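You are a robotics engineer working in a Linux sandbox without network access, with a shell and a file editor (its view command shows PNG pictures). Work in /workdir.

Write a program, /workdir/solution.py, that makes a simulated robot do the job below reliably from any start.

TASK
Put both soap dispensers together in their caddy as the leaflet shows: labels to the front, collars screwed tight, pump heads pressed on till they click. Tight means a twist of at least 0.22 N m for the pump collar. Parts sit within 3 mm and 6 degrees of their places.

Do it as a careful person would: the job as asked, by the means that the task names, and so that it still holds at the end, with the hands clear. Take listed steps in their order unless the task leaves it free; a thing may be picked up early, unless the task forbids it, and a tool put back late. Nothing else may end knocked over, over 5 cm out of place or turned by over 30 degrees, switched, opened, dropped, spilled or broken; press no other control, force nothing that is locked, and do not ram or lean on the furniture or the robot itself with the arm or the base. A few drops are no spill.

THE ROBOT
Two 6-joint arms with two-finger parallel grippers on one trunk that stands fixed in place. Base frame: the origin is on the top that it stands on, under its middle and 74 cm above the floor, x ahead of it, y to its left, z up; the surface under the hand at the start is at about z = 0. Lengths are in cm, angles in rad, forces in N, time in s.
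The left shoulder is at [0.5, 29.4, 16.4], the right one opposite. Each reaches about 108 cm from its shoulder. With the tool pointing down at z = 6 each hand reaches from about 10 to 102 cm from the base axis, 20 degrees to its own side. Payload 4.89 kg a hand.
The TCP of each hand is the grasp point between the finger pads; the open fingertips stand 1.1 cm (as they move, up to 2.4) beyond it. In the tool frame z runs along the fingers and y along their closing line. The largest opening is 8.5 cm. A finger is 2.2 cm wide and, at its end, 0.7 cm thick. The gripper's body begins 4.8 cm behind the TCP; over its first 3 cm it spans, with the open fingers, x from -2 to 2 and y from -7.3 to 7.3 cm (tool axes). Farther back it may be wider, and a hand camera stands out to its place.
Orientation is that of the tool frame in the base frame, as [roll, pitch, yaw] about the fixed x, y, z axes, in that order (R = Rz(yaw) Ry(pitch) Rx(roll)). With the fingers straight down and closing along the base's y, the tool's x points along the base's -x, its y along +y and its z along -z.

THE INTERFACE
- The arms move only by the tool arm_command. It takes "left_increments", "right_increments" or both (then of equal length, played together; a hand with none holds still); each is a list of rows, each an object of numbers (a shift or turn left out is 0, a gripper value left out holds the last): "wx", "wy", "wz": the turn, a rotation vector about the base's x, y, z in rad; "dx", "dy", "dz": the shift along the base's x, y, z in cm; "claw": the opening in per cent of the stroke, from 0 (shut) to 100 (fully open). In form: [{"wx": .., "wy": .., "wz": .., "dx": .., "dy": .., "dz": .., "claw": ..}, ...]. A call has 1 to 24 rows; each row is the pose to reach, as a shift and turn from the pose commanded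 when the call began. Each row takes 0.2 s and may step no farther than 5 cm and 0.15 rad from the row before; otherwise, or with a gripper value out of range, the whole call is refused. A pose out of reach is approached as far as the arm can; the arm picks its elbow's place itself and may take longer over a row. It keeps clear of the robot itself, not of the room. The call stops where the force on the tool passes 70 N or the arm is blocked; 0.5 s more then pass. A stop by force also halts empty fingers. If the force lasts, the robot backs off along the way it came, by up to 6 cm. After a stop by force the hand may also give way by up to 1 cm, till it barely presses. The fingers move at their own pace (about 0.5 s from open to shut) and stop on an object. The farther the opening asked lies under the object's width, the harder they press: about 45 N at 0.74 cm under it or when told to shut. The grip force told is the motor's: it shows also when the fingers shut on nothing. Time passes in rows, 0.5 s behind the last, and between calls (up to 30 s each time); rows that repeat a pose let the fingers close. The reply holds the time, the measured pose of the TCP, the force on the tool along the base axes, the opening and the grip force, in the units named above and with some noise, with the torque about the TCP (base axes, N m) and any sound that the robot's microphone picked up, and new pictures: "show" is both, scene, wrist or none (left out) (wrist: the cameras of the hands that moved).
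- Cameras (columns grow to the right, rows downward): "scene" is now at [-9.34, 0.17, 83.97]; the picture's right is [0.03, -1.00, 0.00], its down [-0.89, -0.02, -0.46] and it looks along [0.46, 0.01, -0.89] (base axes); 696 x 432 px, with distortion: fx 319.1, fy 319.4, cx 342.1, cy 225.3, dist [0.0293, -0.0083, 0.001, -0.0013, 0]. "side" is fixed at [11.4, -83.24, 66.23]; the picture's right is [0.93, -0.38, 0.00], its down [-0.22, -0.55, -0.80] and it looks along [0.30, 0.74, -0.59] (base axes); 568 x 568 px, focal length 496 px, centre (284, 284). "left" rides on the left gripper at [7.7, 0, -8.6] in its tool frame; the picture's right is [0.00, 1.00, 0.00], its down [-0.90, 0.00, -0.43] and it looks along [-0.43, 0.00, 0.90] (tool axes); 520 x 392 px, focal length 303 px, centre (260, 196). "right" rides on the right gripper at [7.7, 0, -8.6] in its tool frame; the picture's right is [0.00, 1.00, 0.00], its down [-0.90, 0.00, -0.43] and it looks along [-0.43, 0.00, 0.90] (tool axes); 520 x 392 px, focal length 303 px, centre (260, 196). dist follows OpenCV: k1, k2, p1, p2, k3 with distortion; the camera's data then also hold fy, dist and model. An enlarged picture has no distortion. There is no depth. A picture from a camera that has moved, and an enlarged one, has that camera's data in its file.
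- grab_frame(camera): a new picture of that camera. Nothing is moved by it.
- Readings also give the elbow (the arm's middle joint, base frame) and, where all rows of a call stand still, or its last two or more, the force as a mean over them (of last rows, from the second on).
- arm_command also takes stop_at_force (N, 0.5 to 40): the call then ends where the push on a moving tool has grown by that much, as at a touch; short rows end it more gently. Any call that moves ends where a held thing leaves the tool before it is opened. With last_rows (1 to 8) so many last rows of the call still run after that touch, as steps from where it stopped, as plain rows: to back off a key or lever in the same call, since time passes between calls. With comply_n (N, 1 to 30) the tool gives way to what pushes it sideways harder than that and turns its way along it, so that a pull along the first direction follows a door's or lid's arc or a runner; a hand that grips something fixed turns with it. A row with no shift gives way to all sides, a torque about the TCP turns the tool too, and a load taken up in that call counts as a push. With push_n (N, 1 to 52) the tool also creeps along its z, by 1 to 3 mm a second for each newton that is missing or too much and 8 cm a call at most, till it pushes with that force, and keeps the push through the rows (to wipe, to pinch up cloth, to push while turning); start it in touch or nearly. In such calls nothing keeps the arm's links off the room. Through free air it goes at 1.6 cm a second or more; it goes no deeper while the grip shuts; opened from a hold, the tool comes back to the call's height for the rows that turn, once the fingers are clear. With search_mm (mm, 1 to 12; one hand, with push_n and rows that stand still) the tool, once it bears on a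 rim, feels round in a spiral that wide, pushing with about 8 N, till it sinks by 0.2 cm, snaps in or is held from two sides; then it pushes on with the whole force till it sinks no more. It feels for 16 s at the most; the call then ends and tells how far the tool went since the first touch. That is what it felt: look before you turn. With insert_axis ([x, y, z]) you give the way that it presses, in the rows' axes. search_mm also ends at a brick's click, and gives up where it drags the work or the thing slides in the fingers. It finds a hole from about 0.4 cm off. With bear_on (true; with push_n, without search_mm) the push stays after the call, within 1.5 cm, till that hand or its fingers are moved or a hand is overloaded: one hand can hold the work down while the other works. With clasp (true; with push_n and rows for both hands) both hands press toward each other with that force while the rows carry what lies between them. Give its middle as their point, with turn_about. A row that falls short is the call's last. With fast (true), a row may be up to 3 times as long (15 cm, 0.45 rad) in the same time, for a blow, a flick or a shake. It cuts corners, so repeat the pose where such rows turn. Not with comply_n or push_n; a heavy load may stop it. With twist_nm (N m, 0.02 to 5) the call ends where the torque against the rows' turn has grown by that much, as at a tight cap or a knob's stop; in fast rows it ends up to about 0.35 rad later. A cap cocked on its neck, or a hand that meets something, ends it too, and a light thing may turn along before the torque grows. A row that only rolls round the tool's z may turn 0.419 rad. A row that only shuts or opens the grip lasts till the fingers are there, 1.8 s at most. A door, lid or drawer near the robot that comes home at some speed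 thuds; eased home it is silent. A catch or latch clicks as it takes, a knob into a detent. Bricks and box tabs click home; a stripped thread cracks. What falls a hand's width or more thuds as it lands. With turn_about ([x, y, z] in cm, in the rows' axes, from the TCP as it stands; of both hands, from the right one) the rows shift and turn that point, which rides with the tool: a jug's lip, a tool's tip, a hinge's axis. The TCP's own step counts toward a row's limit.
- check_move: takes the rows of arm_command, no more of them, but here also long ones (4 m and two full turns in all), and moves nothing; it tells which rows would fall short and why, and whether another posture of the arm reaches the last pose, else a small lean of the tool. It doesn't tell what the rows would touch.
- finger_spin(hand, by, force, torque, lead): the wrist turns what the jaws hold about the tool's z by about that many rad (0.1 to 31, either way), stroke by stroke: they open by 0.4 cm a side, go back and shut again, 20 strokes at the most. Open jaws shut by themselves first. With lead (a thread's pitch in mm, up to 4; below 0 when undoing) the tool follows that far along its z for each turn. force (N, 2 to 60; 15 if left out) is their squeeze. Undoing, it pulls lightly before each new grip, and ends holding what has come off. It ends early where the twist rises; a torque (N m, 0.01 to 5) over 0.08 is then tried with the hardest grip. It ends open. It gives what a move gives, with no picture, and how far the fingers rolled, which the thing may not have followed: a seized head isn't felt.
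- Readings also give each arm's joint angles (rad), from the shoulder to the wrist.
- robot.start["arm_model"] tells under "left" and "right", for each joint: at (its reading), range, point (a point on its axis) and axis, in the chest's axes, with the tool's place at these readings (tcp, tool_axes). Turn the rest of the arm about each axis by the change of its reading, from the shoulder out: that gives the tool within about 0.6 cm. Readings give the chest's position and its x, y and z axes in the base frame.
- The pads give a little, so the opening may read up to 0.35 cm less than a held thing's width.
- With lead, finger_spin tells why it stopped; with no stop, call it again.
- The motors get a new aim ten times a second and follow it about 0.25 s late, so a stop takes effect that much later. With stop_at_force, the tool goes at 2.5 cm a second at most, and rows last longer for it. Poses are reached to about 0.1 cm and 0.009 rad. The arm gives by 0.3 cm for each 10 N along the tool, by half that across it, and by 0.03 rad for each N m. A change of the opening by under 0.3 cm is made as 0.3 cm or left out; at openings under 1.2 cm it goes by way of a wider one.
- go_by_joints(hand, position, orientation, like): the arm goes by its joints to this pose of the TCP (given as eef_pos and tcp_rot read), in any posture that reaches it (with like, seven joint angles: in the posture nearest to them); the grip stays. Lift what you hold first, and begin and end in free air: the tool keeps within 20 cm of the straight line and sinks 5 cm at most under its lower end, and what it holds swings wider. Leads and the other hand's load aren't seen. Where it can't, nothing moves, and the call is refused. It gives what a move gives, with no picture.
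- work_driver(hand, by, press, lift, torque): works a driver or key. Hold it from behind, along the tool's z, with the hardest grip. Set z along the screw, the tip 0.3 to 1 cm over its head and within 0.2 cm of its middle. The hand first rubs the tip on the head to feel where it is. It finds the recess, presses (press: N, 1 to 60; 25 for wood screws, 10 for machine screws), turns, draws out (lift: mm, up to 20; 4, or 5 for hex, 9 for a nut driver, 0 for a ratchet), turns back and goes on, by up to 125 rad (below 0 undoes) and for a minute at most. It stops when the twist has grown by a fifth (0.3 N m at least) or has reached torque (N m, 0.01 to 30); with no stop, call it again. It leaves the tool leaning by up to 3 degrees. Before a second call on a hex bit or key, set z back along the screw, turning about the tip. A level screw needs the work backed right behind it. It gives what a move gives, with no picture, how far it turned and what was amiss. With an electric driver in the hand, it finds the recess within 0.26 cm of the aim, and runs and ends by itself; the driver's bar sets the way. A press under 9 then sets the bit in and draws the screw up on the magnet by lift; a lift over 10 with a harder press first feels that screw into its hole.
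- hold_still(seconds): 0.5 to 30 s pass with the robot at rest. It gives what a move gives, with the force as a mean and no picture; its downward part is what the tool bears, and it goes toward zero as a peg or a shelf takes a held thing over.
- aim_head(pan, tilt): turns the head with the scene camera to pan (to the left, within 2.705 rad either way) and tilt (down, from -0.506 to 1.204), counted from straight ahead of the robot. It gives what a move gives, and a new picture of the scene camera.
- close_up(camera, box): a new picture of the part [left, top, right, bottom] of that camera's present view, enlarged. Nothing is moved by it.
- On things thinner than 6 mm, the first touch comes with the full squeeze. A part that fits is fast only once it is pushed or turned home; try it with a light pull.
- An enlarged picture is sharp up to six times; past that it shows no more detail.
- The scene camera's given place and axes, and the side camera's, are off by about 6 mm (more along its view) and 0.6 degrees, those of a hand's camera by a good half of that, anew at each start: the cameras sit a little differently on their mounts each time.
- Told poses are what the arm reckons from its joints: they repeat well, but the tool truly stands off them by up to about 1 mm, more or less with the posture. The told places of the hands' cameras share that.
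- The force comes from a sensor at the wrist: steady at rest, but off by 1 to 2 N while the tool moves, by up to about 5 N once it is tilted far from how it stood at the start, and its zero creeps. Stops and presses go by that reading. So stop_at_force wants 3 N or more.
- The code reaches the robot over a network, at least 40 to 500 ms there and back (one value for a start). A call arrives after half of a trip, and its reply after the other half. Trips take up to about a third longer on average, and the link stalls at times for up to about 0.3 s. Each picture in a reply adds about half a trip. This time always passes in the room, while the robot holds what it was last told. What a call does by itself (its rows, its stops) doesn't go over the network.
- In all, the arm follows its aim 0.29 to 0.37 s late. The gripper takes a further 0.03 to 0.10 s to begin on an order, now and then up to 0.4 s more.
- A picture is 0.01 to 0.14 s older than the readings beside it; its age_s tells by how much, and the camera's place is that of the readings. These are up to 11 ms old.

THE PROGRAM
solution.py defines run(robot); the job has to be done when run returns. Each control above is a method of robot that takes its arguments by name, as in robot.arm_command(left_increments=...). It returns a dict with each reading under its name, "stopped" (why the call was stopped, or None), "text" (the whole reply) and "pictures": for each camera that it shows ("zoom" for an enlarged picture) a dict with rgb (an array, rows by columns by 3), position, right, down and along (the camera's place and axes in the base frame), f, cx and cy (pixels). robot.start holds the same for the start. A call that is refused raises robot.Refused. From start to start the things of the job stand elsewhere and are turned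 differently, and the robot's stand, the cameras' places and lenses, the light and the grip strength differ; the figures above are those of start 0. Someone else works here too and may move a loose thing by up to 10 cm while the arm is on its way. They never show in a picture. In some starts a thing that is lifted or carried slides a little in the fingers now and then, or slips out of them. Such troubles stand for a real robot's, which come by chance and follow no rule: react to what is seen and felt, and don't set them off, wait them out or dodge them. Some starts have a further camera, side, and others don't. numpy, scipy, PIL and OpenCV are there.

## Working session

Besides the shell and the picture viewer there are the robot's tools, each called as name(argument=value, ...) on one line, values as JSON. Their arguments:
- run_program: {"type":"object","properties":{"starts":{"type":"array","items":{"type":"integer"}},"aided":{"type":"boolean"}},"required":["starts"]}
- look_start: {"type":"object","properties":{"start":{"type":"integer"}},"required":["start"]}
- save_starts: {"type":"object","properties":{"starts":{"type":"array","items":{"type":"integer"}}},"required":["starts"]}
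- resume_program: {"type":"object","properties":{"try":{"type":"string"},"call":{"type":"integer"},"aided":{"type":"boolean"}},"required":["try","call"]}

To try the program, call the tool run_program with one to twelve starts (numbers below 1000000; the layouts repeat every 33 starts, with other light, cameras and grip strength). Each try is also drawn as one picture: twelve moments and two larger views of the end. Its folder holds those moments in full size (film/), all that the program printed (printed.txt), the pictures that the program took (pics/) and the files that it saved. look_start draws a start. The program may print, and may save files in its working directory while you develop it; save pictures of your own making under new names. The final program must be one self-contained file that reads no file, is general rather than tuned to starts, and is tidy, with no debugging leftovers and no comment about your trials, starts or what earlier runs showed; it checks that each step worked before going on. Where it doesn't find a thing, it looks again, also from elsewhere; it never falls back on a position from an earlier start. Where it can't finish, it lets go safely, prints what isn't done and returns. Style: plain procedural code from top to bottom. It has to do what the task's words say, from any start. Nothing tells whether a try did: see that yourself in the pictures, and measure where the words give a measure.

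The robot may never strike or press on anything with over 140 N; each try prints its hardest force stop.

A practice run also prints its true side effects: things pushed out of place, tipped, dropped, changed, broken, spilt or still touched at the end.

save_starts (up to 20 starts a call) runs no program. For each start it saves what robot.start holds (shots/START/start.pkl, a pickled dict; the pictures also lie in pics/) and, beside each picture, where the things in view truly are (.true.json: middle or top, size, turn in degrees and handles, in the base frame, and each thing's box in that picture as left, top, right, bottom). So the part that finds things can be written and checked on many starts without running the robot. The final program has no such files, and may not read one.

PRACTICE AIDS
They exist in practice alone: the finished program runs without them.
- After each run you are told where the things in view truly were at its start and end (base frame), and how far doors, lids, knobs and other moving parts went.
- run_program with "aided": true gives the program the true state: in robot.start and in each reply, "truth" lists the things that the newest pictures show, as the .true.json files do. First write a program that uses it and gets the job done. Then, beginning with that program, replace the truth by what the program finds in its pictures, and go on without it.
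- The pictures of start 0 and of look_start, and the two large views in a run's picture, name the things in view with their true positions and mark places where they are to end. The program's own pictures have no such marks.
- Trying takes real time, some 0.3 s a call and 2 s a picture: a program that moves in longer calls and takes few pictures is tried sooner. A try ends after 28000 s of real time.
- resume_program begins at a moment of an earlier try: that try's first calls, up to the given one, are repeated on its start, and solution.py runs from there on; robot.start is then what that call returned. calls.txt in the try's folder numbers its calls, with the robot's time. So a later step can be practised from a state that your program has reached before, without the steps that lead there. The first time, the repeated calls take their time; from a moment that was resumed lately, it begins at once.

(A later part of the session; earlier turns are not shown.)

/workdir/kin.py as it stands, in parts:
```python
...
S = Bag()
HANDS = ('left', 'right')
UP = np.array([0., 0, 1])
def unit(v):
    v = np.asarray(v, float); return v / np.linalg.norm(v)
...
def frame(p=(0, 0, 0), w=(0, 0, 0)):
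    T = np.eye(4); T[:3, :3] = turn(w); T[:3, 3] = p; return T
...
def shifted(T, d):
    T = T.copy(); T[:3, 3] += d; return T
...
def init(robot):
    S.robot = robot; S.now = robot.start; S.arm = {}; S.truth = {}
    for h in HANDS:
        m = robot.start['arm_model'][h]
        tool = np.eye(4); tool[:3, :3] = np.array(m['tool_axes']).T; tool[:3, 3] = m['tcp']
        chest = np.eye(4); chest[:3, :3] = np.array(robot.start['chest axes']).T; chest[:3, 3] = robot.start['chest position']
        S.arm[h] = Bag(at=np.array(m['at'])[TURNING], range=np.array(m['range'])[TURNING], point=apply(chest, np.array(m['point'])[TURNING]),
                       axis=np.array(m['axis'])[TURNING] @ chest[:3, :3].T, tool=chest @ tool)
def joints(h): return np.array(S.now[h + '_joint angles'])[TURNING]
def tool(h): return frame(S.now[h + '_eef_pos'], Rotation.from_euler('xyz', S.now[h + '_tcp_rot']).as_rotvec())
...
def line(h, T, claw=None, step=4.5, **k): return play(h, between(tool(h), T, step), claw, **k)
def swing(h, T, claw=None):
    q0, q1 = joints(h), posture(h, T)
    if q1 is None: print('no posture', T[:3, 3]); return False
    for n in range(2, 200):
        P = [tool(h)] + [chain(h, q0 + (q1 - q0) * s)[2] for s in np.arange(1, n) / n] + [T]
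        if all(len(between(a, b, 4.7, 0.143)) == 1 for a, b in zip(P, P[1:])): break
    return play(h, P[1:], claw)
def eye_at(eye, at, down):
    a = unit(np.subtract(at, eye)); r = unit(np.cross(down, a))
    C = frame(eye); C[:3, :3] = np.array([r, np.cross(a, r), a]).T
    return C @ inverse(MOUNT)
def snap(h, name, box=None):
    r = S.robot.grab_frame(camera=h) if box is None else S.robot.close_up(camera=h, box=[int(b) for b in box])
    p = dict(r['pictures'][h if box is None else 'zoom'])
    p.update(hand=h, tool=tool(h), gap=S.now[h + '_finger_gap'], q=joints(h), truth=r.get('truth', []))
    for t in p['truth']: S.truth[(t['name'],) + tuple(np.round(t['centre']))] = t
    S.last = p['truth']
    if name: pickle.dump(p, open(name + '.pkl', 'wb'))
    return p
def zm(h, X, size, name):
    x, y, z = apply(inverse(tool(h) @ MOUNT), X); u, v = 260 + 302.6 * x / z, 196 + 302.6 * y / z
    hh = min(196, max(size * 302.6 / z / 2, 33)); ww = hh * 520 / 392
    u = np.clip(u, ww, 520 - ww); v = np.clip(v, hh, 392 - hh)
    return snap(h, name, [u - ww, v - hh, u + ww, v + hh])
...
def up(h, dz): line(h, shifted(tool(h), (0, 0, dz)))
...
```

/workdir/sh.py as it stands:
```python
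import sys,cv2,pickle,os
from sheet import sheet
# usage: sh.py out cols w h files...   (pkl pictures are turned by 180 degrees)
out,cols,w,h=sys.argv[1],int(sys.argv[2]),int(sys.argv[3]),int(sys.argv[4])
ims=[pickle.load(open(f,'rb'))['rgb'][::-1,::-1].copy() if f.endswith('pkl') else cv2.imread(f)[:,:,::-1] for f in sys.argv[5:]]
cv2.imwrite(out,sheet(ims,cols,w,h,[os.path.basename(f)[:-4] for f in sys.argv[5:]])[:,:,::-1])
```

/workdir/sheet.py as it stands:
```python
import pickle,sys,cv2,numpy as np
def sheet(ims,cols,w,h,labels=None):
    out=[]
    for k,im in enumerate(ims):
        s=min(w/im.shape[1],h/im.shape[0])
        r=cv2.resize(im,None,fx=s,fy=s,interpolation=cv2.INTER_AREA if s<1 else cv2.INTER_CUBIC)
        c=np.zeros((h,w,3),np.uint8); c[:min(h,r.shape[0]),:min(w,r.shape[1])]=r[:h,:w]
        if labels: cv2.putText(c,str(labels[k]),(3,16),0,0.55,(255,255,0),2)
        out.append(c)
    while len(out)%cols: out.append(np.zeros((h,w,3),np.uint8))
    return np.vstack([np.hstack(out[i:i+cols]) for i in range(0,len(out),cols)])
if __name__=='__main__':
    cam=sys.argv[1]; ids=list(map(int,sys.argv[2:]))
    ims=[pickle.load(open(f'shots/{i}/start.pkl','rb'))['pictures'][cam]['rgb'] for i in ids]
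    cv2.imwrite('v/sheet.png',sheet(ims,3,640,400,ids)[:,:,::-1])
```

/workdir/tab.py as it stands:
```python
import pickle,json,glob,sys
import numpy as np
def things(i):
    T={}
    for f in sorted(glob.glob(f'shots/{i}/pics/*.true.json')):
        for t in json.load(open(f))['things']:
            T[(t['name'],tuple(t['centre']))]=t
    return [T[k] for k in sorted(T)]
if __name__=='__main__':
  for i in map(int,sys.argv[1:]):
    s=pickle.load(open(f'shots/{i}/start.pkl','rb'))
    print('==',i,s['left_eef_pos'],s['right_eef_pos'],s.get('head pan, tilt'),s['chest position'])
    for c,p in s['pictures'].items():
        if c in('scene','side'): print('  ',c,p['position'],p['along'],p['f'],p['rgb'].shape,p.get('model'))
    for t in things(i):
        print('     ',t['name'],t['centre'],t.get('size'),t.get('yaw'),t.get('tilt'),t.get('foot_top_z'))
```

View /workdir/v/a.png

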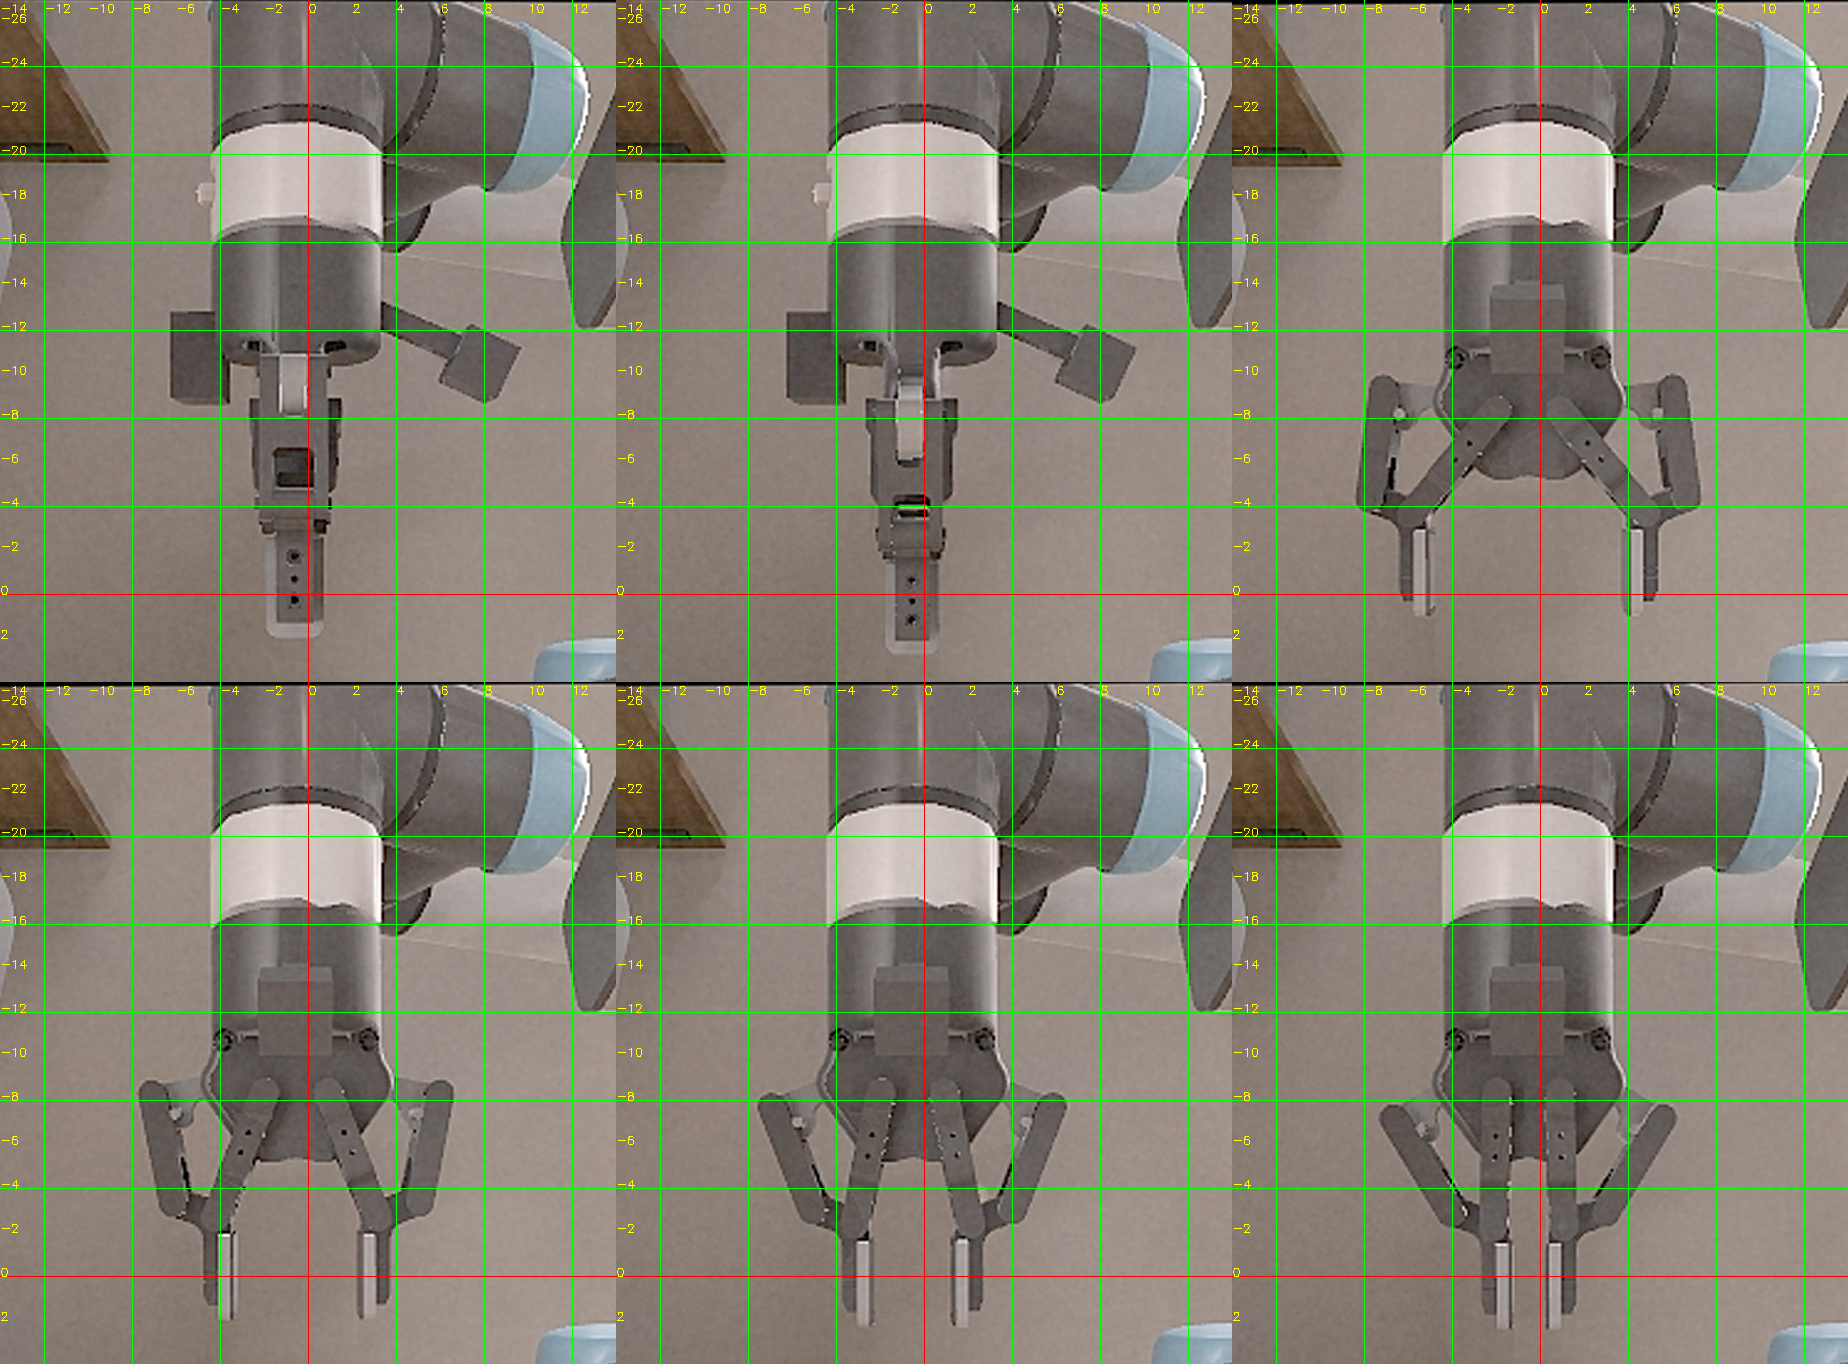

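```bash
cd /workdir
python - <<'EOF'
import tab,numpy as np,collections,pickle
D=collections.defaultdict(list)
for i in range(33):
    for t in tab.things(i): D[t['name']].append(t['centre']+[t.get('yaw') or 0,t.get('tilt') or 0]+list(t.get('size',[0,0,0])))
for k,v in D.items():
    v=np.array(v); print(k,len(v),v.min(0),v.max(0))
q=np.array([pickle.load(open(f'shots/{i}/start.pkl','rb'))['left_joint angles']+pickle.load(open(f'shots/{i}/start.pkl','rb'))['left_eef_pos']+pickle.load(open(f'shots/{i}/start.pkl','rb'))['right_eef_pos'] for i in range(40)]); print(q.min(0),q.max(0))
s=pickle.load(open('shots/1/start.pkl','rb')); m=s['arm_model']['left']
for k in m: print(k,m[k])
EOF
python sh.py v/a.png 4 480 362 runs/011_start1*/s_left_8.pkl
```

```text
dish soap bottle 33 [  18.5    4.8    2.7 -163.     0.     5.4    5.4   11.3] [ 49.9  57.1   6.7 169.   90.    5.4   5.4  11.3]
hand soap bottle 33 [  15.2    1.2    2.7 -178.     0.     5.4    5.4   11.3] [ 41.2  58.2   6.7 177.   90.    5.4   5.4  11.3]
leaflet 33 [  52.    -7.4   13.3 -101.     0.    42.    19.3   26.5] [ 60.9  20.7  13.3 -81.    0.   42.   19.3  26.5]
linen basket 8 [ 32.  -60.5   3.3 -90.    0.   23.   32.    6.5] [ 37.  -45.5   3.3 -90.    0.   23.   32.    6.5]
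napkin 15 [ 32.3 -58.3   2.7   0.    0.    0.    0.    0. ] [ 37.3 -33.3   2.7   0.    0.    0.    0.    0. ]
neck seal 66 [  10.8    3.1    0.4 -180.     0.     2.7    2.7    0.8] [ 60.3  62.3   1.4 170.   55.    2.7   2.7   0.8]
pump collar 66 [  19.   -38.     2.  -126.     0.     3.5    3.5    2. ] [ 29.5   4.1   2.  171.    0.    3.5   3.5   2. ]
pump head 66 [ 27.9 -34.5   2.1 -97.    0.    2.6   5.3   2.2] [ 37.4   0.7   2.1 162.    0.    2.6   5.3   2.2]
pump insert 66 [ 36.8 -34.5   8.1 -97.    0.    2.6   2.6  13.4] [ 43.5   0.9   8.1 -86.    0.    2.6   2.6  13.4]
soap caddy 33 [  28.3   -4.4    1.8 -108.     0.    18.     8.8    3.6] [ 36.9  19.9   1.8 -65.    0.   18.    8.8   3.6]
stem sleeve 66 [  11.1  -40.4    0.6 -172.     0.     1.4    1.4    1.2] [ 58.2  24.3   1.6 179.    0.    1.4   1.4   1.2]
bottle board 19 [ 32.4  24.    0.7 -92.    0.   20.   20.    1.4] [ 35.5  44.    0.7 -80.    0.   20.   20.    1.4]
pump board 24 [ 31.  -30.    5.7 -97.    0.   22.   22.   11.4] [ 36.   -3.8   5.7 -86.    0.   22.   22.   11.4]
[ -0.545  -0.342   0.      1.264   1.518   1.569  -0.545  42.92    3.44
  26.47   46.98  -51.24   26.08 ] [ 0.443  0.398  0.     1.96   1.782  1.573  0.445 65.12  56.17  36.76
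 67.12   0.34  36.84 ]
at [0.16633, 0.11013, 0.0, 1.61216, 1.72299, 1.57027, 0.1665]
range [[-2.96706, 2.96706], [-1.65806, 1.95477], [0.0, 0.0], [0.03491, 2.86234], [-1.15192, 4.76475], [-2.96706, 2.96706], [-3.05433, 3.05433]]
point [[6.0, 42.0, 0.0], [3.71, 28.39, 0.0], [3.71, 28.39, 0.0], [10.49, 40.54, 42.25], [48.71, 34.12, 36.33], [46.6, 21.59, 36.33], [56.47, 19.93, 26.34]]
axis [[0.0, 0.0, -1.0], [0.1656, 0.9862, 0.0], [0.0, 0.0, 0.0], [0.1656, 0.9862, 0.0], [-0.1656, -0.9862, 0.0], [0.9862, -0.1656, 0.0008], [-0.0007, 0.0007, 1.0]]
slides [False, False, False, False, False, False, False]
tcp [56.48, 19.92, 12.13]
tool_axes [[-1.0, -0.0001, -0.0007], [-0.0001, 1.0, -0.0007], [0.0007, -0.0007, -1.0]]
```

View /workdir/v/a.png

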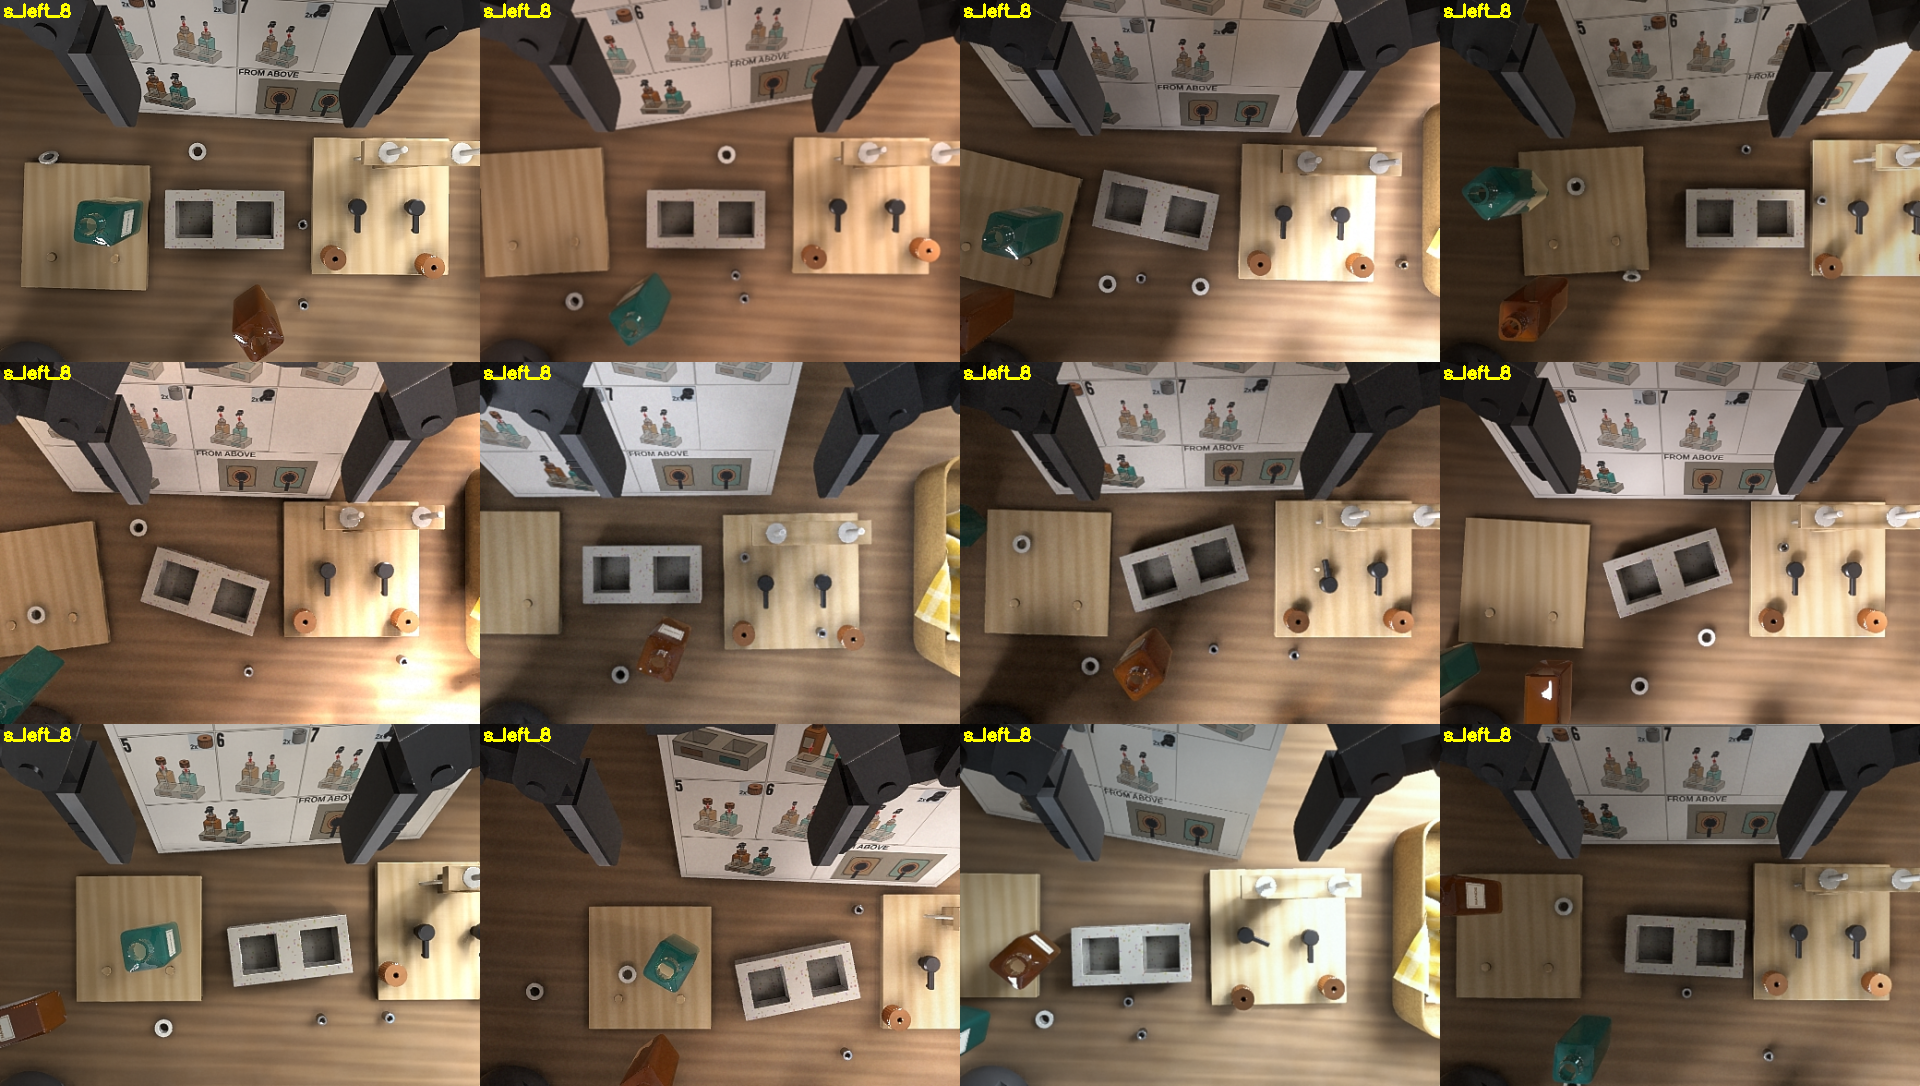

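```bash
cd /workdir && cat > e9.py <<'EOF'
import io,contextlib
def main(robot):
    init(robot)
    V={'left':[((48,22,46),(34,42,0)),((31,15,46),(25,30,0)),((38,4,46),(36,6,0))],'right':[((32,-12,46),(32,-12,0)),((42,-27,46),(39,-27,0))]}
    P={'left':D(50,26,40),'right':D(48,-44,40)}
    for h in HANDS: up(h,8)
    swing('right',P['right'])
    for h in HANDS:
        for i,(e,a) in enumerate(V[h]):
            swing(h,eye_at(e,a,(1,0,0))); print(h,i,joints(h)); snap(h,f's_{h}_{i}')
        T=list(S.truth.values()); c=np.array([t for t in T if t['name']=='soap caddy'][0]['centre'])
        for i,(z,a) in enumerate(((32,0),(22,0),(22,90),(22,-90))):
            swing(h,D(c[0],c[1],z,a)); zm(h,c,20,f'k_{h}_{i}')
        swing(h,D(c[0],c[1],26,0),3.0)
        snap(h,f'f_{h}',(165,225,355,345)); 
        for i,t in enumerate(T):
            n=t['name']; X=np.array(t['centre']); k=n.split()[-1]
            if k not in ('bottle','seal','collar','head','sleeve','insert'): continue
            if (X[1]>4 or k in('bottle','seal'))!=(h=='left'): continue
            if k=='bottle':
                for j,d in enumerate(((8,-10,32),(14,8,32))):
                    if swing(h,eye_at(X+d,X,(1,0,0)),8.5): zm(h,X,18,f'c_{k}_{i}_{j}')
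                continue
            if k=='insert': X=X+(0,0,5)
            z=max(X[2]+13,22 if k!='sleeve' else 18)
            up(h,max(0,28-tool(h)[2,3]))
            A=D(X[0],X[1],z)
            if np.hypot(X[0]-6,X[1]-42)<27:
                d=unit((X[0]-6,X[1]-42,0)); A=frame(X,np.cross(UP,d)*0.5)@D(0,0,z-X[2])
            if swing(h,shifted(A,(0,0,max(0,26-z))),3.5) and line(h,A): zm(h,X,{'seal':6,'collar':7,'head':9,'sleeve':4,'insert':7}[k],f'c_{k}_{i}_0')
        up(h,max(0,36-tool(h)[2,3]))
        if h=='left':
            swing(h,eye_at((36,42,46),(34,42,0),(1,0,0)),8.5); snap(h,'s_left_3')
            swing(h,D(46,46,40))
    pickle.dump(S.truth,open('truth.p','wb'))
def run(robot):
    with open('log.txt','w') as f, contextlib.redirect_stdout(f): main(robot)
EOF
cat kin.py e9.py > solution.py
```

```text
(no output)
```

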